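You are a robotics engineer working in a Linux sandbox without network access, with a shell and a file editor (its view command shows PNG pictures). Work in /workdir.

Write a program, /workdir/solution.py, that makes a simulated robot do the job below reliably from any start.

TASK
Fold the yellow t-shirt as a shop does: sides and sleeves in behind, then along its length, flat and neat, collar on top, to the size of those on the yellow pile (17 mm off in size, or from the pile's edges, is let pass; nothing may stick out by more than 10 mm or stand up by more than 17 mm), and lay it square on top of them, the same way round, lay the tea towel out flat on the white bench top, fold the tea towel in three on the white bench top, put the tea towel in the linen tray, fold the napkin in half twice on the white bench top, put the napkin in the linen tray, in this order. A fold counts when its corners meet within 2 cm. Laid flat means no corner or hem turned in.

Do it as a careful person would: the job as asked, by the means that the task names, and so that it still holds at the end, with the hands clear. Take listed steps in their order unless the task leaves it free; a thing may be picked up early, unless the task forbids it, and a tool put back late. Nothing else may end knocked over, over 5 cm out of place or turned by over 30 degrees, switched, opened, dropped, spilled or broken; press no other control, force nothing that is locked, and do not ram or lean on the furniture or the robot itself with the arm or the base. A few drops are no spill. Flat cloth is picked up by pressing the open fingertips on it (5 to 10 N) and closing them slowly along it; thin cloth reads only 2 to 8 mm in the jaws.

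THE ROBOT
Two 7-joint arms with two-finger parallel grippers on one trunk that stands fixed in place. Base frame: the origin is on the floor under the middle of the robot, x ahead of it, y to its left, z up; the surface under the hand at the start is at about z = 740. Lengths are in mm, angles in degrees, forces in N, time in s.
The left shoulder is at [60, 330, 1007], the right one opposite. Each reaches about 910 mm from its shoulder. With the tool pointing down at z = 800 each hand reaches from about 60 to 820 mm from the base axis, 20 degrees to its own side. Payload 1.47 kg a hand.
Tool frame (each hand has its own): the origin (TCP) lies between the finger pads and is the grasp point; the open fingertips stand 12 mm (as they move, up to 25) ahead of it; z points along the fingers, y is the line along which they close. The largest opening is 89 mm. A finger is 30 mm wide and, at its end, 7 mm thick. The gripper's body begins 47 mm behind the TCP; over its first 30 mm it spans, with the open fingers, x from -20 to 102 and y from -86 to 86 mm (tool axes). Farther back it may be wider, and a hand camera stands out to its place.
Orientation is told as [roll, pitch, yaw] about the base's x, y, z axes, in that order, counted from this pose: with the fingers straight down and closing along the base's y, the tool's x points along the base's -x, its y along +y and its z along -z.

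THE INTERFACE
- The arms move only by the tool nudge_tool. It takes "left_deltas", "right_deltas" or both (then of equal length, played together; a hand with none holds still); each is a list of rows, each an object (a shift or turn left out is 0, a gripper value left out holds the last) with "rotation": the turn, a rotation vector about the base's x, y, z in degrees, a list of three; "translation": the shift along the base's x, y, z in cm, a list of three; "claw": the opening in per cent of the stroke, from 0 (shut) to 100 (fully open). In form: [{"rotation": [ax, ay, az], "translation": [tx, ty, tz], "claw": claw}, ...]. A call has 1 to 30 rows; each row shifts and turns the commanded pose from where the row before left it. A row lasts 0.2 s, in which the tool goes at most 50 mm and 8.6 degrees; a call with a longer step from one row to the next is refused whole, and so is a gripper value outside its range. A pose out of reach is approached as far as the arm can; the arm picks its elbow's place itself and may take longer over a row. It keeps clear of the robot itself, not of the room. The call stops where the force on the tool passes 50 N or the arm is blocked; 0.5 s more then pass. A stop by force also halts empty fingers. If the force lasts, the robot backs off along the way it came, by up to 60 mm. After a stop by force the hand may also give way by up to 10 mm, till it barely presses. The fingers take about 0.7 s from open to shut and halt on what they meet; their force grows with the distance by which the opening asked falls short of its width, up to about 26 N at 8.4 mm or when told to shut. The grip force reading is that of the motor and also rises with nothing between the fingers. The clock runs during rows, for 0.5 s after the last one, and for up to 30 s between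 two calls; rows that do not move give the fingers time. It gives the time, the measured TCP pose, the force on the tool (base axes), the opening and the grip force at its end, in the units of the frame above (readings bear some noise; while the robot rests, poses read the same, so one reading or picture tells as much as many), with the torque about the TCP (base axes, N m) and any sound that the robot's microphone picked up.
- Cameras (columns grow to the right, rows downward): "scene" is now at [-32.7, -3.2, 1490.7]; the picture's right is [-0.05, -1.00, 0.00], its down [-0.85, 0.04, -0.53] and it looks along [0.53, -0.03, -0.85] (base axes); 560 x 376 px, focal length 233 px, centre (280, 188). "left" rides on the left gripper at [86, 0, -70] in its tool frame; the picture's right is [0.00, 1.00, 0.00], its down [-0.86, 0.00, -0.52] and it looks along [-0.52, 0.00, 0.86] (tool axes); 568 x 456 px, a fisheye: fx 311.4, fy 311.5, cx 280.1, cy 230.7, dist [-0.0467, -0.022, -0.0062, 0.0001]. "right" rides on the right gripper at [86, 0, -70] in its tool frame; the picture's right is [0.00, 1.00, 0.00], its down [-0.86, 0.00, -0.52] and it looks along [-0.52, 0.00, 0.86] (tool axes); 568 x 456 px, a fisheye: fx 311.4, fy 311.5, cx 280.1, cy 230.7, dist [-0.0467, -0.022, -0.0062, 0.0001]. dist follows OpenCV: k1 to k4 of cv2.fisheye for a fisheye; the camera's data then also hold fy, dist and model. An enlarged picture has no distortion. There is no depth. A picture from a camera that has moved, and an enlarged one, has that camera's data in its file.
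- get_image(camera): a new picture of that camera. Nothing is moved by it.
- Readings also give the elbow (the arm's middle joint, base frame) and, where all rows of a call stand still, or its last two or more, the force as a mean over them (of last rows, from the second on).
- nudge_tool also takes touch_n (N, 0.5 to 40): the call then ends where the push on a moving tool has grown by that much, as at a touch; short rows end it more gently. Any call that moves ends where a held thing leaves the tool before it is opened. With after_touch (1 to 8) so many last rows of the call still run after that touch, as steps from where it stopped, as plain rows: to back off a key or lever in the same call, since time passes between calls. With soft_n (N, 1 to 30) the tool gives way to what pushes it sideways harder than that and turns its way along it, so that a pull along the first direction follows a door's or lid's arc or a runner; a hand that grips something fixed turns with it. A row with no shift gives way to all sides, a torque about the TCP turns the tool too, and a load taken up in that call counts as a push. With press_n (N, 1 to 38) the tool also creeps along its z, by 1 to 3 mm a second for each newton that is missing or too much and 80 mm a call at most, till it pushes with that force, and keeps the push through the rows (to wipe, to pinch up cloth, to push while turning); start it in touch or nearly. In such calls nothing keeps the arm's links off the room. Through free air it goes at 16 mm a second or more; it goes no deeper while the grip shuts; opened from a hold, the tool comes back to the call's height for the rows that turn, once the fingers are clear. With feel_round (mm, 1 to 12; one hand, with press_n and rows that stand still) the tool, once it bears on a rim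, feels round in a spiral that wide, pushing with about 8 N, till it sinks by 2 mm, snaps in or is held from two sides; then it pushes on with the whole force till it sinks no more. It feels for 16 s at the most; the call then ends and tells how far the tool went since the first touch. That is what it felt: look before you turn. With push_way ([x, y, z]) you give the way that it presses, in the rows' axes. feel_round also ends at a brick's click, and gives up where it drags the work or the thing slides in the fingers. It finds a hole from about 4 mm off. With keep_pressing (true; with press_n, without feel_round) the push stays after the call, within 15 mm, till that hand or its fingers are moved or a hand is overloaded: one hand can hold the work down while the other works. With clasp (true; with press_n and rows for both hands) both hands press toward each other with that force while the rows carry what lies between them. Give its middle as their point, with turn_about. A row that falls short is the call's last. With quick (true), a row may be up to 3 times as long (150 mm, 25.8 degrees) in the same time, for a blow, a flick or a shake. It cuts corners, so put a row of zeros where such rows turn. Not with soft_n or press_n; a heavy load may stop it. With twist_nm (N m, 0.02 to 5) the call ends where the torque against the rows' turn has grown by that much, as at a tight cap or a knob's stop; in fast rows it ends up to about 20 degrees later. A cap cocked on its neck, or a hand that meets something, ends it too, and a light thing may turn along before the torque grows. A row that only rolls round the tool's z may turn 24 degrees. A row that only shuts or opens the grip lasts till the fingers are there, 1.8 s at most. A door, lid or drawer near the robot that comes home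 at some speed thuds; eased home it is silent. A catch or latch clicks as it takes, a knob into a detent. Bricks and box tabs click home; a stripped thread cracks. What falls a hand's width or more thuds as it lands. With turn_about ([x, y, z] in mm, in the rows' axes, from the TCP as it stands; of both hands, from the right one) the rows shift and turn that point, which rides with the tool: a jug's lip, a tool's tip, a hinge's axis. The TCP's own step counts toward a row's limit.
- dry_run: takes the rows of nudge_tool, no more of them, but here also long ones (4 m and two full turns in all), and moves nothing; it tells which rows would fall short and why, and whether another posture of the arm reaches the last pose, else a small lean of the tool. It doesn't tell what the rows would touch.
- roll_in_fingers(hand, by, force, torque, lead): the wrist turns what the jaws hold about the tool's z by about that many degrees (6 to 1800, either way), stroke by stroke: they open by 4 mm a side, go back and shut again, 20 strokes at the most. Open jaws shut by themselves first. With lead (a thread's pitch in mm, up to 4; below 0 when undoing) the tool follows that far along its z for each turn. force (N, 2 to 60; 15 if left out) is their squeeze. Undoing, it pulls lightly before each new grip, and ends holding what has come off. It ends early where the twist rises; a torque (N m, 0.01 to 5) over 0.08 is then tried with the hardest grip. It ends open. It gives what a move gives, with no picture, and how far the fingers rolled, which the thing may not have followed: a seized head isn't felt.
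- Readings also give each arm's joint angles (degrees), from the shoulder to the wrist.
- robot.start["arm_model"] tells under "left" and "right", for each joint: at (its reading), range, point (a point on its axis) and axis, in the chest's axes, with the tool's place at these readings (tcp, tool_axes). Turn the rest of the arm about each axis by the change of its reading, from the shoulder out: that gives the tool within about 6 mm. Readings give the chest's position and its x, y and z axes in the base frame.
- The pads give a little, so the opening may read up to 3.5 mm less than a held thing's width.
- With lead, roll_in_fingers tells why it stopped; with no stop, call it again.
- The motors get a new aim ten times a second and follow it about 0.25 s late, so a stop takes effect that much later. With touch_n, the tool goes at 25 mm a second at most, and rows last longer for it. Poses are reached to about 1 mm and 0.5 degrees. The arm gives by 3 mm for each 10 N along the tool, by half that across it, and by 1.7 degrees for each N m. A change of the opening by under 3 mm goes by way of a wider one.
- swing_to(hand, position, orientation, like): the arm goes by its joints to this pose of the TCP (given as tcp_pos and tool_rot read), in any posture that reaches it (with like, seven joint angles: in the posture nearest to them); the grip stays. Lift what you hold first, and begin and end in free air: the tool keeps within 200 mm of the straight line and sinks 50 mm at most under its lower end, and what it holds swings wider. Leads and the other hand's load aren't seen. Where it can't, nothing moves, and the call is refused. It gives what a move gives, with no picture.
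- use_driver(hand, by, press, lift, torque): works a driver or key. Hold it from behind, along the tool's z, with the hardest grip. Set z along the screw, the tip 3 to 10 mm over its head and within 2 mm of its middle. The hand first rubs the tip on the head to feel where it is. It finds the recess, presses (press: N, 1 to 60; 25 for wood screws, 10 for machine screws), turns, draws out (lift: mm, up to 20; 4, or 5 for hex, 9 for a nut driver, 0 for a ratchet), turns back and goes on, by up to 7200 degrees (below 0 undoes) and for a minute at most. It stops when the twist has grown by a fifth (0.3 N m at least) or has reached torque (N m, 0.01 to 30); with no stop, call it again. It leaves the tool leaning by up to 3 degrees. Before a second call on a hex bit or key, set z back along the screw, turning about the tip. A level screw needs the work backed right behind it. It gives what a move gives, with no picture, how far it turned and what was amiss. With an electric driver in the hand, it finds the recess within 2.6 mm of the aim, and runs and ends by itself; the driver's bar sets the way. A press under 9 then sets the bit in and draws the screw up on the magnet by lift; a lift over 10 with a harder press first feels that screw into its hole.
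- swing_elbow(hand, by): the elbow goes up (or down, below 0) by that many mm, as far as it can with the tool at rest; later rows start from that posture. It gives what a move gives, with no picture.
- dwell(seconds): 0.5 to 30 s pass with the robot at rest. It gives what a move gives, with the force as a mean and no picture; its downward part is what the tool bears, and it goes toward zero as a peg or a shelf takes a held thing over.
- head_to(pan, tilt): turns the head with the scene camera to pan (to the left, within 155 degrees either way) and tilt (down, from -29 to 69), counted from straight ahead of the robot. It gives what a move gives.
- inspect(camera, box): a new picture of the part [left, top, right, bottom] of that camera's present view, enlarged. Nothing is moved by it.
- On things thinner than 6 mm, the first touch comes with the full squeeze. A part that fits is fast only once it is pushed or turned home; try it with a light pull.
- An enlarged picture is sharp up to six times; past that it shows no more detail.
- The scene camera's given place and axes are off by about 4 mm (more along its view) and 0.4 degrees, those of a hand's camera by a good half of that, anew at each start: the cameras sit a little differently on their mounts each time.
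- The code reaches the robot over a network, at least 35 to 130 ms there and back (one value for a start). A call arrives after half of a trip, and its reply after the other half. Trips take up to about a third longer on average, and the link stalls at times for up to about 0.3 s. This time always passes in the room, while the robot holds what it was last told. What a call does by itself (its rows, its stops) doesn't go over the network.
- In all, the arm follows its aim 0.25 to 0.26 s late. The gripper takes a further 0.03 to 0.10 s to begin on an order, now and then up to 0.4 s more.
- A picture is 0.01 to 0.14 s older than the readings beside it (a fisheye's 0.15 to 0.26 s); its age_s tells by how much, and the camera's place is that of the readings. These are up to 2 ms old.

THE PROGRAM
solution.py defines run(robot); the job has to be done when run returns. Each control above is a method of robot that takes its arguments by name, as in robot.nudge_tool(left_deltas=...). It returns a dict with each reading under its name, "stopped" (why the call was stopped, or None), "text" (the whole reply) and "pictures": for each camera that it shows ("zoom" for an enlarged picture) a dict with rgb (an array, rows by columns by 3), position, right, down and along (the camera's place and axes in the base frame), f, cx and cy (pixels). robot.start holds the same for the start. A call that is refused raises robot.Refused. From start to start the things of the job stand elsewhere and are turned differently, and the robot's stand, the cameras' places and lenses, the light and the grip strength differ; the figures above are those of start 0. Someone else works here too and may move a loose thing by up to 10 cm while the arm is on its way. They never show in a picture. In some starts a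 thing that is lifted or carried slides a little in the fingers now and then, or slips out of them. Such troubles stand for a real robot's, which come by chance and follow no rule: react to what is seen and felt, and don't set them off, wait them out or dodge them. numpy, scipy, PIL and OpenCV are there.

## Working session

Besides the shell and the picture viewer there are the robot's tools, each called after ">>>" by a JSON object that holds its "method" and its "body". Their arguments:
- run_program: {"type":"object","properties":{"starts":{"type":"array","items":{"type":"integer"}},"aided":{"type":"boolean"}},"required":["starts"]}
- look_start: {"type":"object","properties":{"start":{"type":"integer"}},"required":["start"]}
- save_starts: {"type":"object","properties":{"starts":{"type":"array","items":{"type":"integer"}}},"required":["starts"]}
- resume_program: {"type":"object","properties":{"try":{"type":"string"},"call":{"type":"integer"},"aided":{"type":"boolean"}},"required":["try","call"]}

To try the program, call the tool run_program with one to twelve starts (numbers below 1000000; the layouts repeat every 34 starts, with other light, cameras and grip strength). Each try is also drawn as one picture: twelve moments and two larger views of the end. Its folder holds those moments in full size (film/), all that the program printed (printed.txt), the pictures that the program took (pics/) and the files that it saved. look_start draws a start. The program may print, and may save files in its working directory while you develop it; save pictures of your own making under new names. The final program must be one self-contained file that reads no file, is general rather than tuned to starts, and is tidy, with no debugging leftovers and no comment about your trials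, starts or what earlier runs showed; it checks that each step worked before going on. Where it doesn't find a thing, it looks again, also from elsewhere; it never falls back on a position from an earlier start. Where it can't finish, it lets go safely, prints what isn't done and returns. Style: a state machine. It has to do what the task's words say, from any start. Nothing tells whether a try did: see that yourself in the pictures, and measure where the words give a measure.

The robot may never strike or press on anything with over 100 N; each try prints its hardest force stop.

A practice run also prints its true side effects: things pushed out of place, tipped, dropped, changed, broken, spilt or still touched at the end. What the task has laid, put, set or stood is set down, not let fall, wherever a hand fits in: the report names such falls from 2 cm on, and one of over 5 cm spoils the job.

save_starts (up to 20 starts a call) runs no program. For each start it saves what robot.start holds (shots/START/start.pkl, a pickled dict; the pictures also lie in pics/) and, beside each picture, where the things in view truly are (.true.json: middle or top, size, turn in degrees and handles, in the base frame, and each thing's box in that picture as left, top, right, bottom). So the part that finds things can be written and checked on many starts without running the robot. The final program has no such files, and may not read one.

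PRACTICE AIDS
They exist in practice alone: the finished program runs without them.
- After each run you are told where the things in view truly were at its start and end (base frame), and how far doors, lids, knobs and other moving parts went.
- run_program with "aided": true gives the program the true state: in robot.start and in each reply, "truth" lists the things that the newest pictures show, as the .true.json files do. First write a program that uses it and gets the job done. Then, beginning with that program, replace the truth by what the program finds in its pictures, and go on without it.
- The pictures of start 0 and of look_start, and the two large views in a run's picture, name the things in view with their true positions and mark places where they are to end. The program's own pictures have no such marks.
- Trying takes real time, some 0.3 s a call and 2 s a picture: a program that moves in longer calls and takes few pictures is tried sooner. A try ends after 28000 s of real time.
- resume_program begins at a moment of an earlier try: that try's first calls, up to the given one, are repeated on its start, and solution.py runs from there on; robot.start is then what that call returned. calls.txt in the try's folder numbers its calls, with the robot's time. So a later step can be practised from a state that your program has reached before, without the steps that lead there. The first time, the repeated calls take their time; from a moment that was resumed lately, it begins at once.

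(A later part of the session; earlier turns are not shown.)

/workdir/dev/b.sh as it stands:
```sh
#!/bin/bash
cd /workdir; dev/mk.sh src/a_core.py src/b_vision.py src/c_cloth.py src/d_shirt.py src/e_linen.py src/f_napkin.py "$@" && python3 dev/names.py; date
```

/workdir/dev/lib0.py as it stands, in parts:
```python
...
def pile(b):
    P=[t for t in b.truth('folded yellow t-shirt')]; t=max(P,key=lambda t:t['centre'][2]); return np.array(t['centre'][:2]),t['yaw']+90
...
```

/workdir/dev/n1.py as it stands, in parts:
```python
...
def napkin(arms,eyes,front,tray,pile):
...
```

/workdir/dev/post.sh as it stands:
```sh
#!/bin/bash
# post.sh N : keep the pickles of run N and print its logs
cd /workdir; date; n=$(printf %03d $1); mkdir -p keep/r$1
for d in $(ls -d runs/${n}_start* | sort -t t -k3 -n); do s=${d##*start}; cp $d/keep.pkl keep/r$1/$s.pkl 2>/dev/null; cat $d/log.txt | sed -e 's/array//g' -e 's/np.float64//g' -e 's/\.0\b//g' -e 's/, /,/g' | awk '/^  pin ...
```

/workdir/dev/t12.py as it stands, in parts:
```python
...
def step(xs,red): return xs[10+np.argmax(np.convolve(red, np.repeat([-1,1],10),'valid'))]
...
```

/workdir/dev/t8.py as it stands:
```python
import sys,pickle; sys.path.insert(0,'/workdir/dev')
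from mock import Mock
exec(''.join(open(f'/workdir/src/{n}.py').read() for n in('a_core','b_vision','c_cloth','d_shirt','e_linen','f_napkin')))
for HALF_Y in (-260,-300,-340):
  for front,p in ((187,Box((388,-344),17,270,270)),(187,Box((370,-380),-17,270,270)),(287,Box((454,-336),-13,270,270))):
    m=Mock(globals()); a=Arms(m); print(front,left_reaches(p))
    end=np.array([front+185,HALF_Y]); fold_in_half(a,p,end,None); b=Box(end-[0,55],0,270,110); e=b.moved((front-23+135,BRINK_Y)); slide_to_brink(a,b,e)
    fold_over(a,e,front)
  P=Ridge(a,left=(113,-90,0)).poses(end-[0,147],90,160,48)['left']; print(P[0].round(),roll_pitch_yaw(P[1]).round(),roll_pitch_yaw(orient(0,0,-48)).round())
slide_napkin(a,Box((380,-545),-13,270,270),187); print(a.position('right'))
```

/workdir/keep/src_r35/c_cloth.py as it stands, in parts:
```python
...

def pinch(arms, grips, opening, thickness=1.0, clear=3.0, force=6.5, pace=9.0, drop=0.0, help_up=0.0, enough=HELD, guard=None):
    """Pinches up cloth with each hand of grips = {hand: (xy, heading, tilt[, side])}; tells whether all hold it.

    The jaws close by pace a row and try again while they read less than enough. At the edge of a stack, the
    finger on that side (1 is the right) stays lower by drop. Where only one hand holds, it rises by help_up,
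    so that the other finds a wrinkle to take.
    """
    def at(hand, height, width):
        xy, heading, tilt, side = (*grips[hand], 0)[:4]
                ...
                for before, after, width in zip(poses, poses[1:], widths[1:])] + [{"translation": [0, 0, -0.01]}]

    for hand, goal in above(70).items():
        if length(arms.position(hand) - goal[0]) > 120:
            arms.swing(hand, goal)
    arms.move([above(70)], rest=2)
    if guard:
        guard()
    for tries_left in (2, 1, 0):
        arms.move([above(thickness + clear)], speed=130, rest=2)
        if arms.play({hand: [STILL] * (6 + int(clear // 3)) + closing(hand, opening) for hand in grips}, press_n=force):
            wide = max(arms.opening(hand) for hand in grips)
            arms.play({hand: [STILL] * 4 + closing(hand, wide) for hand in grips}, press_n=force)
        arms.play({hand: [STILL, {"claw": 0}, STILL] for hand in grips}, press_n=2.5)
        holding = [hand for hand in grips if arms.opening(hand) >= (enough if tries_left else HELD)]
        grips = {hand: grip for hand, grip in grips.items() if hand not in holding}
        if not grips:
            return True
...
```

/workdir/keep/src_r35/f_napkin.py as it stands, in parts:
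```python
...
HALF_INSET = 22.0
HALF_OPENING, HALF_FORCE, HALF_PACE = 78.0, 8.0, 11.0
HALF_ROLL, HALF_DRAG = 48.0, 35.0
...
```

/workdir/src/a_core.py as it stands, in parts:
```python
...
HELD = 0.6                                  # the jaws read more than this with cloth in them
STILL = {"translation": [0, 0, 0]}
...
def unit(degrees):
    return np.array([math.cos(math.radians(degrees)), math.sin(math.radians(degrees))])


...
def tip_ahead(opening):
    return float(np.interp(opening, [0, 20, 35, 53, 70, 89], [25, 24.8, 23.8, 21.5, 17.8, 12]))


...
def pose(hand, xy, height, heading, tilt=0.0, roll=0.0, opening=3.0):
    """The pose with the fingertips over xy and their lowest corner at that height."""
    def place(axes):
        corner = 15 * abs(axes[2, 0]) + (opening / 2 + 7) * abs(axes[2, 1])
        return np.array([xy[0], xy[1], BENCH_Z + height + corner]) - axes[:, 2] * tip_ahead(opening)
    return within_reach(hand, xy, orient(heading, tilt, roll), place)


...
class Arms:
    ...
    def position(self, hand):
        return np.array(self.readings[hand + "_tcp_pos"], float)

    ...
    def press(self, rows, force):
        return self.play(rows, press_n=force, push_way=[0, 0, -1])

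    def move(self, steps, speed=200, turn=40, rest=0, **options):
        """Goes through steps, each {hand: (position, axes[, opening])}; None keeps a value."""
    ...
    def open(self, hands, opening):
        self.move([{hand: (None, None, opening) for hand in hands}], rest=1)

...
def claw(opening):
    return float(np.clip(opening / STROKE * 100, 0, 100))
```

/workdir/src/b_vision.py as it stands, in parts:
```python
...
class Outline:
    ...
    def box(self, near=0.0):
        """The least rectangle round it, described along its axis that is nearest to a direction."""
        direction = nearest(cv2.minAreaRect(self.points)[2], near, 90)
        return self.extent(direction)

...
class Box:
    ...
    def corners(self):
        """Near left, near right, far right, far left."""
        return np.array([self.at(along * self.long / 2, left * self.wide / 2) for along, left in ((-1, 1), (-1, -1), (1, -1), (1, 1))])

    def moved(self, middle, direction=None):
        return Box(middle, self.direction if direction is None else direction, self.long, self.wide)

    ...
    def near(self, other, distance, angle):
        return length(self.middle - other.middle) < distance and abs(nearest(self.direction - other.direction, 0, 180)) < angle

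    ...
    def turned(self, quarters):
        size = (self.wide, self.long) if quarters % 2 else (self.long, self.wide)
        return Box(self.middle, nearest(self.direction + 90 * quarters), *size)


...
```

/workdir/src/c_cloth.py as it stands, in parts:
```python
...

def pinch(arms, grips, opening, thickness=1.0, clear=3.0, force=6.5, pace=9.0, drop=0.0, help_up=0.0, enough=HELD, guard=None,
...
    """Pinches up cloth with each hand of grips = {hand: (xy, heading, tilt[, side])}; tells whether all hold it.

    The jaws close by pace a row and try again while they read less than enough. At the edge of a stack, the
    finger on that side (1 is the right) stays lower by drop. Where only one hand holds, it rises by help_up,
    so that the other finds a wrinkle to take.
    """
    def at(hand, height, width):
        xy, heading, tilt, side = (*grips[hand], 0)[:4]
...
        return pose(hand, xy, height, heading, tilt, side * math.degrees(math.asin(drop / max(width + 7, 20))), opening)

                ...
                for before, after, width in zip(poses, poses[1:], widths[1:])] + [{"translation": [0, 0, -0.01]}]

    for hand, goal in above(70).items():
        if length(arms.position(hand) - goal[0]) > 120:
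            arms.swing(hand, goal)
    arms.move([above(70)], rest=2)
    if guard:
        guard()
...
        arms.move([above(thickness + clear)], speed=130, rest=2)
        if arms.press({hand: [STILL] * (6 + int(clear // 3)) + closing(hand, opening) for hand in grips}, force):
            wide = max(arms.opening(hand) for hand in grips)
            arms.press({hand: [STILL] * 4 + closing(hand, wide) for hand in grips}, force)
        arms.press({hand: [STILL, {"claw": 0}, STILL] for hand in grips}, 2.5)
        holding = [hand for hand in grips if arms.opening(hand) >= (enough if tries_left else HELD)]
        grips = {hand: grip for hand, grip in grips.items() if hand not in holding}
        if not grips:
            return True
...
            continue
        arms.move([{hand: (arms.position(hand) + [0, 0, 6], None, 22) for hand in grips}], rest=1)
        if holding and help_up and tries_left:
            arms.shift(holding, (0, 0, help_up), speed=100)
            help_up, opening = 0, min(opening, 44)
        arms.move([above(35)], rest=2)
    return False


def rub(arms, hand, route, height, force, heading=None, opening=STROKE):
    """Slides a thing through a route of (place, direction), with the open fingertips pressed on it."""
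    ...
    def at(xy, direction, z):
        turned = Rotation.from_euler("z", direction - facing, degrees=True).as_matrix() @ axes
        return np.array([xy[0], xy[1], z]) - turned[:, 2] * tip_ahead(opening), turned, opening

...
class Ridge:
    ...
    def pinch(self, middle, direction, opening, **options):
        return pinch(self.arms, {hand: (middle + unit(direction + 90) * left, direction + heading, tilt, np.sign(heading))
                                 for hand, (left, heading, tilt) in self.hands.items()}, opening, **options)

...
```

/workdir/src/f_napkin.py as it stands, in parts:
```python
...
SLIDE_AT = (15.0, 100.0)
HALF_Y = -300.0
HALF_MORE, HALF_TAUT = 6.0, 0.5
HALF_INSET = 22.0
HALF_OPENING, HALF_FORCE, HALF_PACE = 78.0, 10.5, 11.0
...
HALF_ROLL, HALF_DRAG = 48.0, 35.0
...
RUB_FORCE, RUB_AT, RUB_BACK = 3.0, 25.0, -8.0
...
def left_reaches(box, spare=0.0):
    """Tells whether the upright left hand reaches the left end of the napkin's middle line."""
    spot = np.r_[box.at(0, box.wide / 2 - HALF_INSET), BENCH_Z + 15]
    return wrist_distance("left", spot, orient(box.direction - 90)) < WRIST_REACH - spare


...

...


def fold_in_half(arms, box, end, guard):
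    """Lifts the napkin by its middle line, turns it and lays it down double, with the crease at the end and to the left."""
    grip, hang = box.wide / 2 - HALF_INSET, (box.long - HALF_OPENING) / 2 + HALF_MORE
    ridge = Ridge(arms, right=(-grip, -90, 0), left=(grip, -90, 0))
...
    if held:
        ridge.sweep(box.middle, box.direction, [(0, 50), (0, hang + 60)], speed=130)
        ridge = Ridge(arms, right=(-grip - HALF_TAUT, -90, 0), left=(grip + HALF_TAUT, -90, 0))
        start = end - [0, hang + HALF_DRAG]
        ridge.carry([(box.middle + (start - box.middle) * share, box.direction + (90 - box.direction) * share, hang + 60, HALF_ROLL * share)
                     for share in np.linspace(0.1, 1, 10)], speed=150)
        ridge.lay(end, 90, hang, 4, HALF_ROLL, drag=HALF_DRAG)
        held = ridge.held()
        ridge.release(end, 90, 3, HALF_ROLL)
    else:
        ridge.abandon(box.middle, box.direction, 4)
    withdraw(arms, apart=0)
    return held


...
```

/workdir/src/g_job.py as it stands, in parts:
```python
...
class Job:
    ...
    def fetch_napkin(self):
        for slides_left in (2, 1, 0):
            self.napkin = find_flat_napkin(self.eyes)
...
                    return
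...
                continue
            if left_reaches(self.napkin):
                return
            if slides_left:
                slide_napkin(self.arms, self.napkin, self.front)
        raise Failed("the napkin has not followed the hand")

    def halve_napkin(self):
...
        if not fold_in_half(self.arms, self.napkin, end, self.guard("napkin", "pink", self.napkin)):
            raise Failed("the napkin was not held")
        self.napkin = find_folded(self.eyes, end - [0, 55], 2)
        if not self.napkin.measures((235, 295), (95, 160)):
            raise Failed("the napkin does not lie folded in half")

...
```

>>> {"method": "run_program", "body": {"starts": [0,2,3,7,8,9,10,12,18,23,28,29], "aided": true}}

```text
start 0: the program ran to its end; ended at 57 s after 25 calls; force stops 0; side effects: none; picture: runs/038_start0/film.png
truly, at the start (base frame, mm): yellow t-shirt middle [456.0, 120.0, 742.0], its own corners (two of the hem, then the upper outer ends) [[225.0, 287.0, 742.0], [225.0, -46.0, 742.0], [571.0, -132.0, 743.0], [571.0, 372.0, 743.0]], the middle of its top edge [659.0, 120.0, 742.0], 100% lying open; tea towel middle [357.0, 483.0, 758.0], its own corners [[300.0, 550.0, 741.0], [388.0, 618.0, 752.0], [407.0, 367.0, 741.0], [280.0, 355.0, 741.0]], 28% lying open; white bench top top [565.0, 120.0, 740.0], turned 90.0 degrees; tray top [602.0, 702.0, 745.0], turned -95.0 degrees; napkin middle [387.0, -344.0, 740.0], its own corners [[219.0, -254.0, 740.0], [298.0, -513.0, 740.0], [555.0, -432.0, 740.0], [478.0, -177.0, 740.0]], 100% lying open; linen tray middle [602.0, 702.0, 755.0], turned -95.0 degrees; folded yellow t-shirt middle [632.0, -317.0, 771.0], turned -88.0 degrees; folded yellow t-shirt middle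 [637.0, -310.0, 750.0], turned -91.0 degrees
truly, at the end (base frame, mm): yellow t-shirt middle [456.0, 120.0, 742.0], its own corners (two of the hem, then the upper outer ends) [[225.0, 287.0, 742.0], [225.0, -46.0, 742.0], [571.0, -132.0, 743.0], [571.0, 372.0, 743.0]], the middle of its top edge [659.0, 120.0, 742.0], 100% lying open; tea towel middle [357.0, 483.0, 758.0], its own corners [[300.0, 550.0, 741.0], [388.0, 618.0, 752.0], [407.0, 367.0, 741.0], [280.0, 355.0, 741.0]], 28% lying open; white bench top top [565.0, 120.0, 740.0], turned 90.0 degrees; tray top [602.0, 702.0, 745.0], turned -95.0 degrees; napkin middle [386.0, -339.0, 742.0], its own corners [[309.0, -228.0, 740.0], [386.0, -478.0, 740.0], [475.0, -448.0, 740.0], [379.0, -202.0, 740.0]], 36% lying open; folded yellow t-shirt middle [633.0, -316.0, 771.0], turned -88.0 degrees; folded yellow t-shirt middle [638.0, -310.0, 750.0], turned -91.0 degrees

start 2: the program ran to its end; ended at 63 s after 25 calls; force stops 0; side effects: none; picture: runs/038_start2/film.png
truly, at the start (base frame, mm): yellow t-shirt middle [456.0, 70.0, 742.0], its own corners (two of the hem, then the upper outer ends) [[224.0, 237.0, 742.0], [225.0, -96.0, 742.0], [571.0, -182.0, 743.0], [571.0, 323.0, 743.0]], the middle of its top edge [659.0, 70.0, 742.0], 100% lying open; tea towel middle [357.0, 433.0, 758.0], its own corners [[300.0, 500.0, 741.0], [387.0, 568.0, 752.0], [407.0, 317.0, 741.0], [280.0, 305.0, 741.0]], 28% lying open; white bench top top [565.0, 70.0, 740.0], turned 90.0 degrees; tray top [704.0, 574.0, 745.0], turned -97.0 degrees; napkin middle [363.0, -372.0, 740.0], its own corners [[196.0, -280.0, 740.0], [271.0, -539.0, 740.0], [530.0, -464.0, 740.0], [455.0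, -205.0, 740.0]], 100% lying open; linen tray middle [704.0, 574.0, 755.0], turned -97.0 degrees; folded yellow t-shirt middle [754.0, -271.0, 771.0], turned -101.0 degrees; folded yellow t-shirt middle [761.0, -266.0, 750.0], turned -104.0 degrees
truly, at the end (base frame, mm): yellow t-shirt middle [456.0, 70.0, 742.0], its own corners (two of the hem, then the upper outer ends) [[224.0, 237.0, 742.0], [225.0, -96.0, 742.0], [571.0, -182.0, 743.0], [571.0, 323.0, 743.0]], the middle of its top edge [659.0, 70.0, 742.0], 100% lying open; tea towel middle [357.0, 433.0, 758.0], its own corners [[300.0, 500.0, 741.0], [387.0, 568.0, 752.0], [407.0, 317.0, 741.0], [280.0, 305.0, 741.0]], 28% lying open; white bench top top [565.0, 70.0, 740.0], turned 90.0 degrees; tray top [704.0, 574.0, 745.0], turned -97.0 degrees; napkin middle [366.0, -366.0, 740.0], its own corners [[289.0, -251.0, 740.0], [364.0, -504.0, 740.0], [437.0, -484.0, 740.0], [373.0, -230.0, 740.0]], 33% lying open; folded yellow t-shirt middle [754.0, -271.0, 771.0], turned -101.0 degrees; folded yellow t-shirt middle [761.0, -266.0, 750.0], turned -104.0 degrees

start 3: the program ran to its end; ended at 60 s after 25 calls; force stops 0; side effects: none; picture: runs/038_start3/film.png
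truly, at the start (base frame, mm): yellow t-shirt middle [456.0, 20.0, 742.0], its own corners (two of the hem, then the upper outer ends) [[224.0, 187.0, 742.0], [225.0, -146.0, 742.0], [571.0, -232.0, 743.0], [571.0, 273.0, 743.0]], the middle of its top edge [659.0, 20.0, 742.0], 100% lying open; tea towel middle [357.0, 383.0, 758.0], its own corners [[300.0, 450.0, 741.0], [387.0, 518.0, 752.0], [407.0, 267.0, 741.0], [280.0, 255.0, 741.0]], 28% lying open; white bench top top [565.0, 20.0, 740.0], turned 90.0 degrees; tray top [746.0, 478.0, 745.0], turned 84.0 degrees; napkin middle [367.0, -411.0, 740.0], its own corners [[239.0, -269.0, 740.0], [226.0, -539.0, 740.0], [495.0, -552.0, 740.0], [509.0, -283.0, 740.0]], 100% lying open; folded yellow t-shirt middle [645.0, -354.0, 771.0], turned -90.0 degrees; folded yellow t-shirt middle [651.0, -348.0, 750.0], turned -93.0 degrees
truly, at the end (base frame, mm): yellow t-shirt middle [456.0, 20.0, 742.0], its own corners (two of the hem, then the upper outer ends) [[224.0, 187.0, 742.0], [225.0, -146.0, 742.0], [571.0, -232.0, 743.0], [571.0, 273.0, 743.0]], the middle of its top edge [659.0, 20.0, 742.0], 100% lying open; tea towel middle [357.0, 383.0, 758.0], its own corners [[300.0, 450.0, 741.0], [387.0, 518.0, 752.0], [407.0, 267.0, 741.0], [280.0, 255.0, 741.0]], 28% lying open; white bench top top [565.0, 20.0, 740.0], turned 90.0 degrees; tray top [746.0, 478.0, 745.0], turned 84.0 degrees; napkin middle [372.0, -407.0, 744.0], its own corners [[336.0, -275.0, 740.0], [315.0, -535.0, 740.0], [409.0, -541.0, 740.0], [430.0, -278.0, 740.0]], 38% lying open; folded yellow t-shirt middle [645.0, -354.0, 771.0], turned -90.0 degrees; folded yellow t-shirt middle [651.0, -348.0, 750.0], turned -93.0 degrees

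start 7: the program ran to its end; ended at 71 s after 25 calls; force stops 0; side effects: none; picture: runs/038_start7/film.png
truly, at the start (base frame, mm): yellow t-shirt middle [456.0, 70.0, 742.0], its own corners (two of the hem, then the upper outer ends) [[225.0, 237.0, 742.0], [225.0, -96.0, 742.0], [571.0, -182.0, 743.0], [571.0, 322.0, 743.0]], the middle of its top edge [659.0, 70.0, 742.0], 100% lying open; tea towel middle [357.0, 433.0, 758.0], its own corners [[300.0, 500.0, 741.0], [388.0, 568.0, 752.0], [407.0, 317.0, 741.0], [280.0, 305.0, 741.0]], 28% lying open; white bench top top [565.0, 70.0, 740.0], turned 90.0 degrees; tray top [726.0, 598.0, 745.0], turned 84.0 degrees; napkin middle [359.0, -361.0, 740.0], its own corners [[248.0, -206.0, 740.0], [204.0, -472.0, 740.0], [470.0, -516.0, 740.0], [514.0, -250.0, 740.0]], 100% lying open
truly, at the end (base frame, mm): yellow t-shirt middle [456.0, 70.0, 742.0], its own corners (two of the hem, then the upper outer ends) [[225.0, 237.0, 742.0], [225.0, -96.0, 742.0], [571.0, -182.0, 743.0], [571.0, 322.0, 743.0]], the middle of its top edge [659.0, 70.0, 742.0], 100% lying open; tea towel middle [357.0, 433.0, 758.0], its own corners [[300.0, 500.0, 741.0], [388.0, 568.0, 752.0], [407.0, 317.0, 741.0], [280.0, 305.0, 741.0]], 28% lying open; white bench top top [565.0, 70.0, 740.0], turned 90.0 degrees; tray top [726.0, 598.0, 745.0], turned 84.0 degrees; napkin middle [356.0, -360.0, 743.0], its own corners [[305.0, -221.0, 744.0], [291.0, -483.0, 740.0], [380.0, -500.0, 740.0], [424.0, -241.0, 740.0]], 42% lying open; folded yellow t-shirt middle [639.0, -356.0, 771.0], turned -81.0 degrees; folded yellow t-shirt middle [644.0, -349.0, 750.0], turned -84.0 degrees

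start 8: the program ran to its end; ended at 99 s after 16 calls; force stops 0; side effects: the physics blew up; picture: runs/038_start8/film.png
truly, at the start (base frame, mm): yellow t-shirt middle [456.0, 20.0, 742.0], its own corners (two of the hem, then the upper outer ends) [[225.0, 187.0, 742.0], [225.0, -146.0, 742.0], [571.0, -232.0, 743.0], [571.0, 272.0, 743.0]], the middle of its top edge [659.0, 20.0, 742.0], 100% lying open; tea towel middle [357.0, 383.0, 758.0], its own corners [[300.0, 450.0, 741.0], [388.0, 518.0, 752.0], [407.0, 267.0, 741.0], [280.0, 255.0, 741.0]], 28% lying open; white bench top top [565.0, 20.0, 740.0], turned 90.0 degrees; tray top [697.0, 553.0, 745.0], turned 104.0 degrees; napkin middle [368.0, -408.0, 740.0], its own corners [[250.0, -258.0, 740.0], [218.0, -526.0, 740.0], [486.0, -558.0, 740.0], [518.0, -290.0, 740.0]], 100% lying open; folded yellow t-shirt middle [650.0, -355.0, 771.0], turned -87.0 degrees; folded yellow t-shirt middle [656.0, -348.0, 750.0], turned -89.0 degrees

start 9: the program ran to its end; ended at 145 s after 25 calls; force stops 0; side effects: none; picture: runs/038_start9/film.png
truly, at the start (base frame, mm): yellow t-shirt middle [456.0, 70.0, 742.0], its own corners (two of the hem, then the upper outer ends) [[224.0, 237.0, 742.0], [225.0, -96.0, 742.0], [571.0, -182.0, 743.0], [571.0, 323.0, 743.0]], the middle of its top edge [659.0, 70.0, 742.0], 100% lying open; tea towel middle [357.0, 433.0, 758.0], its own corners [[300.0, 500.0, 741.0], [387.0, 568.0, 752.0], [407.0, 317.0, 741.0], [280.0, 305.0, 741.0]], 28% lying open; white bench top top [565.0, 70.0, 740.0], turned 90.0 degrees; tray top [742.0, 691.0, 745.0], turned 101.0 degrees; napkin middle [345.0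, -375.0, 740.0], its own corners [[186.0, -269.0, 740.0], [239.0, -534.0, 740.0], [504.0, -481.0, 740.0], [451.0, -216.0, 740.0]], 100% lying open
truly, at the end (base frame, mm): yellow t-shirt middle [456.0, 70.0, 742.0], its own corners (two of the hem, then the upper outer ends) [[224.0, 237.0, 742.0], [225.0, -96.0, 742.0], [571.0, -182.0, 743.0], [571.0, 323.0, 743.0]], the middle of its top edge [659.0, 70.0, 742.0], 100% lying open; tea towel middle [357.0, 433.0, 758.0], its own corners [[300.0, 500.0, 741.0], [387.0, 568.0, 752.0], [407.0, 317.0, 741.0], [280.0, 305.0, 741.0]], 28% lying open; white bench top top [565.0, 70.0, 740.0], turned 90.0 degrees; tray top [742.0, 691.0, 745.0], turned 101.0 degrees; napkin middle [351.0, -374.0, 743.0], its own corners [[293.0, -253.0, 740.0], [323.0, -500.0, 740.0], [420.0, -496.0, 740.0], [368.0, -245.0, 740.0]], 34% lying open; folded yellow t-shirt middle [767.0, -292.0, 771.0], turned -113.0 degrees; folded yellow t-shirt middle [774.0, -289.0, 750.0], turned -116.0 degrees

start 10: the program ran to its end; ended at 157 s after 26 calls; force stops 1, the hardest at 50 N; side effects: none; picture: runs/038_start10/film.png
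truly, at the start (base frame, mm): yellow t-shirt middle [456.0, 70.0, 742.0], its own corners (two of the hem, then the upper outer ends) [[224.0, 237.0, 742.0], [225.0, -96.0, 742.0], [571.0, -182.0, 743.0], [571.0, 323.0, 743.0]], the middle of its top edge [659.0, 70.0, 742.0], 100% lying open; tea towel middle [357.0, 433.0, 758.0], its own corners [[300.0, 500.0, 741.0], [387.0, 568.0, 752.0], [407.0, 317.0, 741.0], [280.0, 305.0, 741.0]], 28% lying open; white bench top top [565.0, 70.0, 740.0], turned 90.0 degrees; tray top [679.0, 525.0, 745.0], turned -21.0 degrees; napkin middle [334.0, -362.0, 740.0], its own corners [[187.0, -241.0, 740.0], [213.0, -509.0, 740.0], [482.0, -483.0, 740.0], [455.0, -214.0, 740.0]], 100% lying open; linen tray middle [679.0, 525.0, 755.0], turned -21.0 degrees
truly, at the end (base frame, mm): yellow t-shirt middle [456.0, 70.0, 742.0], its own corners (two of the hem, then the upper outer ends) [[224.0, 237.0, 742.0], [225.0, -96.0, 742.0], [571.0, -182.0, 743.0], [571.0, 323.0, 743.0]], the middle of its top edge [659.0, 70.0, 742.0], 100% lying open; tea towel middle [357.0, 433.0, 758.0], its own corners [[300.0, 500.0, 741.0], [387.0, 568.0, 752.0], [407.0, 317.0, 741.0], [280.0, 305.0, 741.0]], 28% lying open; white bench top top [565.0, 70.0, 740.0], turned 90.0 degrees; tray top [679.0, 525.0, 745.0], turned -21.0 degrees; napkin middle [352.0, -372.0, 741.0], its own corners [[292.0, -251.0, 740.0], [323.0, -500.0, 740.0], [413.0, -495.0, 740.0], [374.0, -244.0, 740.0]], 43% lying open; folded yellow t-shirt middle [709.0, -313.0, 771.0], turned -80.0 degrees; folded yellow t-shirt middle [713.0, -306.0, 750.0], turned -82.0 degrees

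start 12: the program ran to its end; ended at 58 s after 25 calls; force stops 0; side effects: none; picture: runs/038_start12/film.png
truly, at the start (base frame, mm): yellow t-shirt middle [456.0, 70.0, 742.0], its own corners (two of the hem, then the upper outer ends) [[224.0, 237.0, 742.0], [225.0, -96.0, 742.0], [571.0, -182.0, 743.0], [571.0, 323.0, 743.0]], the middle of its top edge [659.0, 70.0, 742.0], 100% lying open; tea towel middle [357.0, 433.0, 758.0], its own corners [[300.0, 500.0, 741.0], [387.0, 568.0, 752.0], [407.0, 317.0, 741.0], [280.0, 305.0, 741.0]], 28% lying open; white bench top top [565.0, 70.0, 740.0], turned 90.0 degrees; tray top [727.0, 635.0, 745.0], turned -5.0 degrees; napkin middle [365.0, -383.0, 740.0], its own corners [[220.0, -259.0, 740.0], [241.0, -528.0, 740.0], [510.0, -507.0, 740.0], [489.0, -238.0, 740.0]], 100% lying open; folded yellow t-shirt middle [730.0, -322.0, 771.0], turned -56.0 degrees; linen tray middle [727.0, 635.0, 755.0], turned -5.0 degrees; folded yellow t-shirt middle [731.0, -314.0, 750.0], turned -59.0 degrees
truly, at the end (base frame, mm): yellow t-shirt middle [456.0, 70.0, 742.0], its own corners (two of the hem, then the upper outer ends) [[224.0, 237.0, 742.0], [225.0, -96.0, 742.0], [571.0, -182.0, 743.0], [571.0, 323.0, 743.0]], the middle of its top edge [659.0, 70.0, 742.0], 100% lying open; tea towel middle [357.0, 433.0, 758.0], its own corners [[300.0, 500.0, 741.0], [387.0, 568.0, 752.0], [407.0, 317.0, 741.0], [280.0, 305.0, 741.0]], 28% lying open; white bench top top [565.0, 70.0, 740.0], turned 90.0 degrees; tray top [727.0, 635.0, 745.0], turned -5.0 degrees; napkin middle [363.0, -387.0, 743.0], its own corners [[313.0, -278.0, 740.0], [331.0, -519.0, 742.0], [419.0, -511.0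, 740.0], [397.0, -253.0, 741.0]], 35% lying open; folded yellow t-shirt middle [730.0, -322.0, 771.0], turned -56.0 degrees; folded yellow t-shirt middle [731.0, -314.0, 750.0], turned -59.0 degrees

start 18: the program ran to its end; ended at 60 s after 25 calls; force stops 0; side effects: none; picture: runs/038_start18/film.png
truly, at the start (base frame, mm): yellow t-shirt middle [456.0, 70.0, 742.0], its own corners (two of the hem, then the upper outer ends) [[224.0, 237.0, 742.0], [225.0, -96.0, 742.0], [571.0, -182.0, 743.0], [571.0, 323.0, 743.0]], the middle of its top edge [659.0, 70.0, 742.0], 100% lying open; tea towel middle [357.0, 433.0, 758.0], its own corners [[300.0, 500.0, 741.0], [387.0, 568.0, 752.0], [407.0, 317.0, 741.0], [280.0, 305.0, 741.0]], 28% lying open; white bench top top [565.0, 70.0, 740.0], turned 90.0 degrees; tray top [827.0, 401.0, 745.0], turned 88.0 degrees; napkin middle [399.0, -359.0, 740.0], its own corners [[246.0, -245.0, 740.0], [285.0, -512.0, 740.0], [552.0, -473.0, 740.0], [513.0, -206.0, 740.0]], 100% lying open
truly, at the end (base frame, mm): yellow t-shirt middle [456.0, 70.0, 742.0], its own corners (two of the hem, then the upper outer ends) [[224.0, 237.0, 742.0], [225.0, -96.0, 742.0], [571.0, -182.0, 743.0], [571.0, 323.0, 743.0]], the middle of its top edge [659.0, 70.0, 742.0], 100% lying open; tea towel middle [357.0, 433.0, 758.0], its own corners [[300.0, 500.0, 741.0], [387.0, 568.0, 752.0], [407.0, 317.0, 741.0], [280.0, 305.0, 741.0]], 28% lying open; white bench top top [565.0, 70.0, 740.0], turned 90.0 degrees; tray top [827.0, 401.0, 745.0], turned 88.0 degrees; napkin middle [392.0, -363.0, 742.0], its own corners [[331.0, -248.0, 740.0], [383.0, -492.0, 740.0], [455.0, -483.0, 740.0],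 [420.0, -231.0, 740.0]], 33% lying open; folded yellow t-shirt middle [767.0, -300.0, 771.0], turned -115.0 degrees; folded yellow t-shirt middle [775.0, -297.0, 750.0], turned -117.0 degrees

start 23: the program ran to its end; ended at 45 s after 25 calls; force stops 0; side effects: none; picture: runs/038_start23/film.png
truly, at the start (base frame, mm): yellow t-shirt middle [456.0, 70.0, 742.0], its own corners (two of the hem, then the upper outer ends) [[225.0, 237.0, 742.0], [225.0, -96.0, 742.0], [571.0, -182.0, 743.0], [571.0, 322.0, 743.0]], the middle of its top edge [659.0, 70.0, 742.0], 100% lying open; tea towel middle [357.0, 433.0, 758.0], its own corners [[300.0, 500.0, 741.0], [388.0, 568.0, 752.0], [407.0, 317.0, 741.0], [280.0, 305.0, 741.0]], 28% lying open; white bench top top [565.0, 70.0, 740.0], turned 90.0 degrees; tray top [743.0, 610.0, 745.0], turned -86.0 degrees; napkin middle [367.0, -362.0, 740.0], its own corners [[225.0, -234.0, 740.0], [239.0, -504.0, 740.0], [509.0, -490.0, 740.0], [495.0, -220.0, 740.0]], 100% lying open
truly, at the end (base frame, mm): yellow t-shirt middle [456.0, 70.0, 742.0], its own corners (two of the hem, then the upper outer ends) [[225.0, 237.0, 742.0], [225.0, -96.0, 742.0], [571.0, -182.0, 743.0], [571.0, 322.0, 743.0]], the middle of its top edge [659.0, 70.0, 742.0], 100% lying open; tea towel middle [357.0, 433.0, 758.0], its own corners [[300.0, 500.0, 741.0], [388.0, 568.0, 752.0], [407.0, 317.0, 741.0], [280.0, 305.0, 741.0]], 28% lying open; white bench top top [565.0, 70.0, 740.0], turned 90.0 degrees; tray top [743.0, 610.0, 745.0], turned -86.0 degrees; napkin middle [365.0, -356.0, 740.0], its own corners [[295.0, -229.0, 740.0], [303.0, -485.0, 740.0], [438.0, -486.0, 740.0], [429.0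, -233.0, 740.0]], 49% lying open; folded yellow t-shirt middle [733.0, -270.0, 771.0], turned -97.0 degrees; folded yellow t-shirt middle [739.0, -265.0, 750.0], turned -100.0 degrees

start 28: the program ran to its end; ended at 85 s after 25 calls; force stops 0; side effects: none; picture: runs/038_start28/film.png
truly, at the start (base frame, mm): yellow t-shirt middle [456.0, 70.0, 742.0], its own corners (two of the hem, then the upper outer ends) [[224.0, 237.0, 742.0], [225.0, -96.0, 742.0], [571.0, -182.0, 743.0], [571.0, 323.0, 743.0]], the middle of its top edge [659.0, 70.0, 742.0], 100% lying open; tea towel middle [357.0, 433.0, 758.0], its own corners [[300.0, 500.0, 741.0], [387.0, 568.0, 752.0], [407.0, 317.0, 741.0], [280.0, 305.0, 741.0]], 28% lying open; white bench top top [565.0, 70.0, 740.0], turned 90.0 degrees; tray top [731.0, 579.0, 745.0], turned -32.0 degrees; napkin middle [370.0, -380.0, 740.0], its own corners [[279.0, -212.0, 740.0], [202.0, -471.0, 740.0], [461.0, -548.0, 740.0], [538.0, -289.0, 740.0]], 100% lying open; linen tray middle [731.0, 579.0, 755.0], turned -32.0 degrees
truly, at the end (base frame, mm): yellow t-shirt middle [456.0, 70.0, 742.0], its own corners (two of the hem, then the upper outer ends) [[224.0, 237.0, 742.0], [225.0, -96.0, 742.0], [571.0, -182.0, 743.0], [571.0, 323.0, 743.0]], the middle of its top edge [659.0, 70.0, 742.0], 100% lying open; tea towel middle [357.0, 433.0, 758.0], its own corners [[300.0, 500.0, 741.0], [387.0, 568.0, 752.0], [407.0, 317.0, 741.0], [280.0, 305.0, 741.0]], 28% lying open; white bench top top [565.0, 70.0, 740.0], turned 90.0 degrees; tray top [731.0, 579.0, 745.0], turned -32.0 degrees; napkin middle [369.0, -377.0, 741.0], its own corners [[380.0, -242.0, 740.0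], [285.0, -482.0, 740.0], [368.0, -517.0, 740.0], [446.0, -269.0, 740.0]], 34% lying open; folded yellow t-shirt middle [755.0, -233.0, 771.0], turned -87.0 degrees; folded yellow t-shirt middle [760.0, -227.0, 750.0], turned -90.0 degrees

start 29: the program ran to its end; ended at 49 s after 25 calls; force stops 0; side effects: none; picture: runs/038_start29/film.png
truly, at the start (base frame, mm): yellow t-shirt middle [456.0, 70.0, 742.0], its own corners (two of the hem, then the upper outer ends) [[225.0, 237.0, 742.0], [225.0, -96.0, 742.0], [571.0, -182.0, 743.0], [571.0, 322.0, 743.0]], the middle of its top edge [659.0, 70.0, 742.0], 100% lying open; tea towel middle [357.0, 433.0, 758.0], its own corners [[300.0, 500.0, 741.0], [388.0, 568.0, 752.0], [407.0, 317.0, 741.0], [280.0, 305.0, 741.0]], 28% lying open; white bench top top [565.0, 70.0, 740.0], turned 90.0 degrees; tray top [774.0, 616.0, 745.0], turned -75.0 degrees; napkin middle [385.0, -369.0, 740.0], its own corners [[231.0, -256.0, 740.0], [272.0, -523.0, 740.0], [539.0, -482.0, 740.0], [498.0, -215.0, 740.0]], 100% lying open; folded yellow t-shirt middle [653.0, -318.0, 771.0], turned -84.0 degrees; folded yellow t-shirt middle [658.0, -311.0, 750.0], turned -87.0 degrees; linen tray middle [774.0, 616.0, 755.0], turned -75.0 degrees
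truly, at the end (base frame, mm): yellow t-shirt middle [456.0, 70.0, 742.0], its own corners (two of the hem, then the upper outer ends) [[225.0, 237.0, 742.0], [225.0, -96.0, 742.0], [571.0, -182.0, 743.0], [571.0, 322.0, 743.0]], the middle of its top edge [659.0, 70.0, 742.0], 100% lying open; tea towel middle [357.0, 433.0, 758.0], its own corners [[300.0, 500.0, 741.0], [388.0, 568.0, 752.0], [407.0, 317.0, 741.0], [280.0, 305.0, 741.0]], 28% lying open; white bench top top [565.0, 70.0, 740.0], turned 90.0 degrees; tray top [774.0, 616.0, 745.0], turned -75.0 degrees; napkin middle [394.0, -362.0, 740.0], its own corners [[322.0, -238.0, 740.0], [351.0, -498.0, 740.0], [466.0, -489.0, 740.0], [434.0, -228.0, 740.0]], 44% lying open; folded yellow t-shirt middle [653.0, -318.0, 771.0], turned -84.0 degrees; folded yellow t-shirt middle [658.0, -311.0, 750.0], turned -87.0 degrees
```

```bash
cd /workdir; dev/post.sh 38 | sed -e 's/\[[0-9]*\/[0-9]*\] //' | grep -v ">>" | cut -c1-120
```

```text
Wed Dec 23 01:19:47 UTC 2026

L 0 {'force': 8,'way': 0}
  0 top 7 270 [0,0.1] [(9,4.8,(0.9)),(11,4.2,(0.8))]
  1 top 2 201 [0,0.3] [(8,5.5,(1.2)),(8,5.3,(1.1))]
  2 top 2 138 [2,2] [(8,5.7,(1)),(8,5.1,(1))]

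L 2 {'force': 8,'way': 0}
  0 top 0 270 [0,0.1] [(8,5.4,(1.1)),(8,5.6,(1.2))]
  1 top 0 199 [0.3,0] [(7,3.5,(0.9)),(8,4.5,(1.1))]
  2 top 0 145 [0.3,0] [(8,4.5,(0.9)),(9,5.5,(1.2))]

L 3 {'force': 12,'way': 1}
  0 top 0 270 [2,1.6] [(11,6,(1.1)),(12,5.3,(1))]
  1 top 17 204 [1.6,1.5] [(12,4.4,(0.9)),(11,5,(1.1))]
  2 top 18 151 [1.7,1.5] [(12,5.9,(1.3)),(12,5.9,(0.8))]

L 7 {'force': 12,'way': 0}
  0 top 0 270 [1.8,0] [(13,4,(1)),(10,5,(1))]
  1 top 21 195 [1.9,1.5] [(12,5.7,(1.1)),(11,3.9,(1))]
  STOP t2 nudge_tool stopped in row 3 (right hand): the held thing left the tool; the commanded pose is now the measured
  2 top 34 144 [0,0] [(12,4.8,(0.9)),(12,5,(1.1))]

L 8 {'force': 16,'way': 0}
  STOP t0 nudge_tool stopped in row 2 (left hand): the held thing left the tool; the commanded pose is now the measured 
  STOP t0 nudge_tool stopped in row 2 (right hand): the held thing left the tool; the commanded pose is now the measured
  STOP t0 nudge_tool stopped in row 2 (right hand): the held thing left the tool; the commanded pose is now the measured
  0 top 0 270 [16.6,51.8] [(14,73.8,(-29.6)),(18,75.1,(-29.6))]
EXC Halted('stopped in row 1: the simulation cannot go on; the commanded pose is now the measured one') ['File "solution

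L 9 {'force': 16,'way': 1}
  0 top 0 270 [0,1.4] [(18,91.6,(-31.1)),(10,91.6,(-31.3))]
  STOP t1 nudge_tool stopped in row 2 (right hand): the held thing left the tool; the commanded pose is now the measured
  1 top 6 196 [2.4,45.3] [(17,86,(-30.1)),(15,91.6,(-31.3))]
  2 top 15 153 [15.8,10.4] [(16,91.7,(-31.3)),(15,83,(-29.8))]

L 10 {'force': 23,'way': 0}
  STOP t0 nudge_tool stopped in row 2 (left hand): the held thing left the tool; the commanded pose is now the measured 
  STOP t0 nudge_tool stopped in row 2 (right hand): the held thing left the tool; the commanded pose is now the measured
  0 top 0 270 [31.6,54.7] [(22,74.4,(-29.5)),(22,74,(-29.6))]
  STOP t1 nudge_tool stopped in row 2 (right hand): the held thing left the tool; the commanded pose is now the measured
  STOP t1 nudge_tool stopped in row 2 (right hand): the held thing left the tool; the commanded pose is now the measured
  1 top 1 207 [17.9,41.9] [(25,74.4,(-29.4)),(22,76.7,(-29.5))]
  STOP t2 nudge_tool stopped in row 9 (right hand): the force on the tool passed its limit at 50 N (the readings are fro
  STOP t2 nudge_tool stopped in row 2 (right hand): the held thing left the tool; the commanded pose is now the measured
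  STOP t2 nudge_tool stopped in row 2 (left hand): the held thing left the tool; the commanded pose is now the measured 
  2 top 1 153 [32.1,45.6] [(6,57.3,(-1.4)),(9,75.7,(-28))]

L 12 {'force': 8,'way': 1,'tilt': 15}
  0 top 0 270 [0,0.4] [(8,4.3,(3.8)),(8,5.5,(4.5))]
  1 top 9 201 [0,0] [(8,4.8,(4)),(7,4.5,(4.6))]
  2 top 8 139 [2,1.9] [(7,5.6,(4.7)),(8,4.8,(4.8))]

L 18 {'force': 12,'way': 1,'tilt': 15}
  0 top 0 270 [0.1,0] [(11,5.5,(3.8)),(12,5.5,(4.5))]
  1 top 11 203 [0.2,0] [(13,5.3,(3.8)),(12,5.8,(4))]
  2 top 11 136 [1.8,1.8] [(13,6.2,(4.7)),(12,5.1,(4.7))]

L 23 {'force': 12,'way': 0,'op': 50,'pace': 8}
  0 top 0 270 [0,0] [(12,2.7,(0.4)),(12,2.9,(0.8))]
  1 top 0 221 [0,0] [(12,4.2,(0.4)),(12,5.9,(0.8))]
  2 top 7 185 [0.2,0] [(12,3.5,(0.8)),(10,2,(0.5))]

L 28 {'force': 12,'way': 0,'pace': 5}
  STOP t0 nudge_tool stopped in row 3 (right hand): the held thing left the tool; the commanded pose is now the measured
  0 top 0 270 [0.1,0] [(14,4,(0.8)),(12,4.8,(1.1))]
  1 top 1 192 [0,0.1] [(12,5,(0.8)),(12,4.4,(0.9))]
  STOP t2 nudge_tool stopped in row 3 (right hand): the held thing left the tool; the commanded pose is now the measured
  2 top 1 151 [1.7,0] [(13,4.5,(0.8)),(15,5.4,(1))]

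L 29 {'force': 17,'way': 0,'op': 58,'pace': 6}
  0 top 0 270 [0.1,0] [(16,3.9,(0.8)),(18,4.8,(1))]
  1 top 0 218 [0.1,0] [(17,5.7,(1.1)),(17,5.5,(0.9))]
  2 top 3 175 [0,0] [(18,5.1,(0.8)),(17,3.4,(0.7))]
```

```bash
cd /workdir; python3 - <<'E'
def sub(f,a,b):
    s=open(f).read(); assert a in s,(f,a); open(f,'w').write(s.replace(a,b))
sub('src/c_cloth.py',"drop=0.0, help_up=0.0, enough=HELD, guard=None):","drop=0.0, help_up=0.0, enough=HELD, guard=None,\n          respread=False, creep=0.0):")
sub('src/c_cloth.py',"""        return pose(hand, xy, height, heading, tilt, side *""","""        xy = xy + unit(heading) * creep * (hand == "left") * (1 - width / opening)
        return pose(hand, xy, height, heading, tilt, side *""")
sub('src/c_cloth.py',"    for tries_left in (2, 1, 0):\n","    for tries_left in range(5 if respread else 2, -1, -1):\n")
sub('src/c_cloth.py',"""            return True
        arms.move([{hand: (arms.position(hand) + [0, 0, 6]""","""            return True
        if respread:
            widths = np.linspace(5, opening, 10)
            rows = [{"claw": claw(after), "translation": [0, 0, (tip_ahead(after) - tip_ahead(before)) / 10]}
                    for before, after in zip(widths, widths[1:])]
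            arms.press({hand: [STILL] * 2 + rows + [STILL] for hand in grips}, 5.0)
            continue
        arms.move([{hand: (arms.position(hand) + [0, 0, 6]""")
sub('src/f_napkin.py',"""    held = ridge.pinch(box.middle, box.direction, HALF_OPENING, force=HALF_FORCE, pace=HALF_PACE, help_up=45, guard=guard)
""","""    box = box.turned(HALF_TURN)
    held = ridge.pinch(box.middle, box.direction, HALF_OPENING, force=HALF_FORCE, pace=HALF_PACE, respread=True, creep=HALF_CREEP, guard=guard)
""")
sub('src/f_napkin.py',"78.0, 8.0, 11.0","78.0, 10.5, 11.0\nHALF_TURN, HALF_CREEP = 0, 0.0")
sub('src/f_napkin.py',"def fold_in_half(",'''def clear_of(pile, x, margin):
    """The least y at which the right hand, with its camera ahead, passes the pile at that x."""
    rim = pile.rim()
    return max([-1000.0, *rim[rim[:, 0] < x + 140, 1] + margin])


def fold_in_half(''')
sub('src/g_job.py',"""        end = np.array([max(self.front + 150, min(self.front + 185, self.pile.corners()[:, 0].min() - 160)), HALF_Y])
""","""        x = max(self.front + 150, min(self.front + 185, self.pile.corners()[:, 0].min() - 160))
        end = np.array([x, max(HALF_Y, clear_of(self.pile, x + 113, 25))])
""")
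sub('src/g_job.py',"""            if left_reaches(self.napkin):
                return
""","""            if HALF_TURN:
                place = self.napkin.moved((self.front + 155, max(-265, clear_of(self.pile, self.front + 268, 95))), 0)
                if self.napkin.near(place, 25, 8):
                    return
                rub(self.arms, "right", [(step.at(*SLIDE_AT), step.direction) for step in (self.napkin, place)], 0, 2.0, heading=-90)
                continue
            if left_reaches(self.napkin):
                return
""")
E
cat > dev/var.py <<'E'
MODE='napkin'; STOP_AFTER='quarter_napkin'
VARIANTS={2:dict(),9:dict(HALF_MORE=14),10:dict(HALF_Y=-330),1:dict(),
 28:dict(HALF_CREEP=12),29:dict(HALF_CREEP=12,HALF_MORE=14),11:dict(HALF_CREEP=12),13:dict(HALF_CREEP=12,HALF_Y=-330),
 0:dict(HALF_TURN=1,RUB_BACK=8),12:dict(HALF_TURN=1,RUB_BACK=8),32:dict(HALF_TURN=1,RUB_BACK=8,HALF_MORE=14),31:dict(HALF_TURN=1,RUB_BACK=8)}
E
dev/b.sh src/g_job.py dev/hook.py dev/j.py dev/var.py; python3 dev/t8.py | head -5
```

```text
built
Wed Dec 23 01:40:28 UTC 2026
187 True
187 True
287 True
[ 359. -388.  923.] [ 48.   0. 180.] [ 48.   0. 180.]
187 True
```

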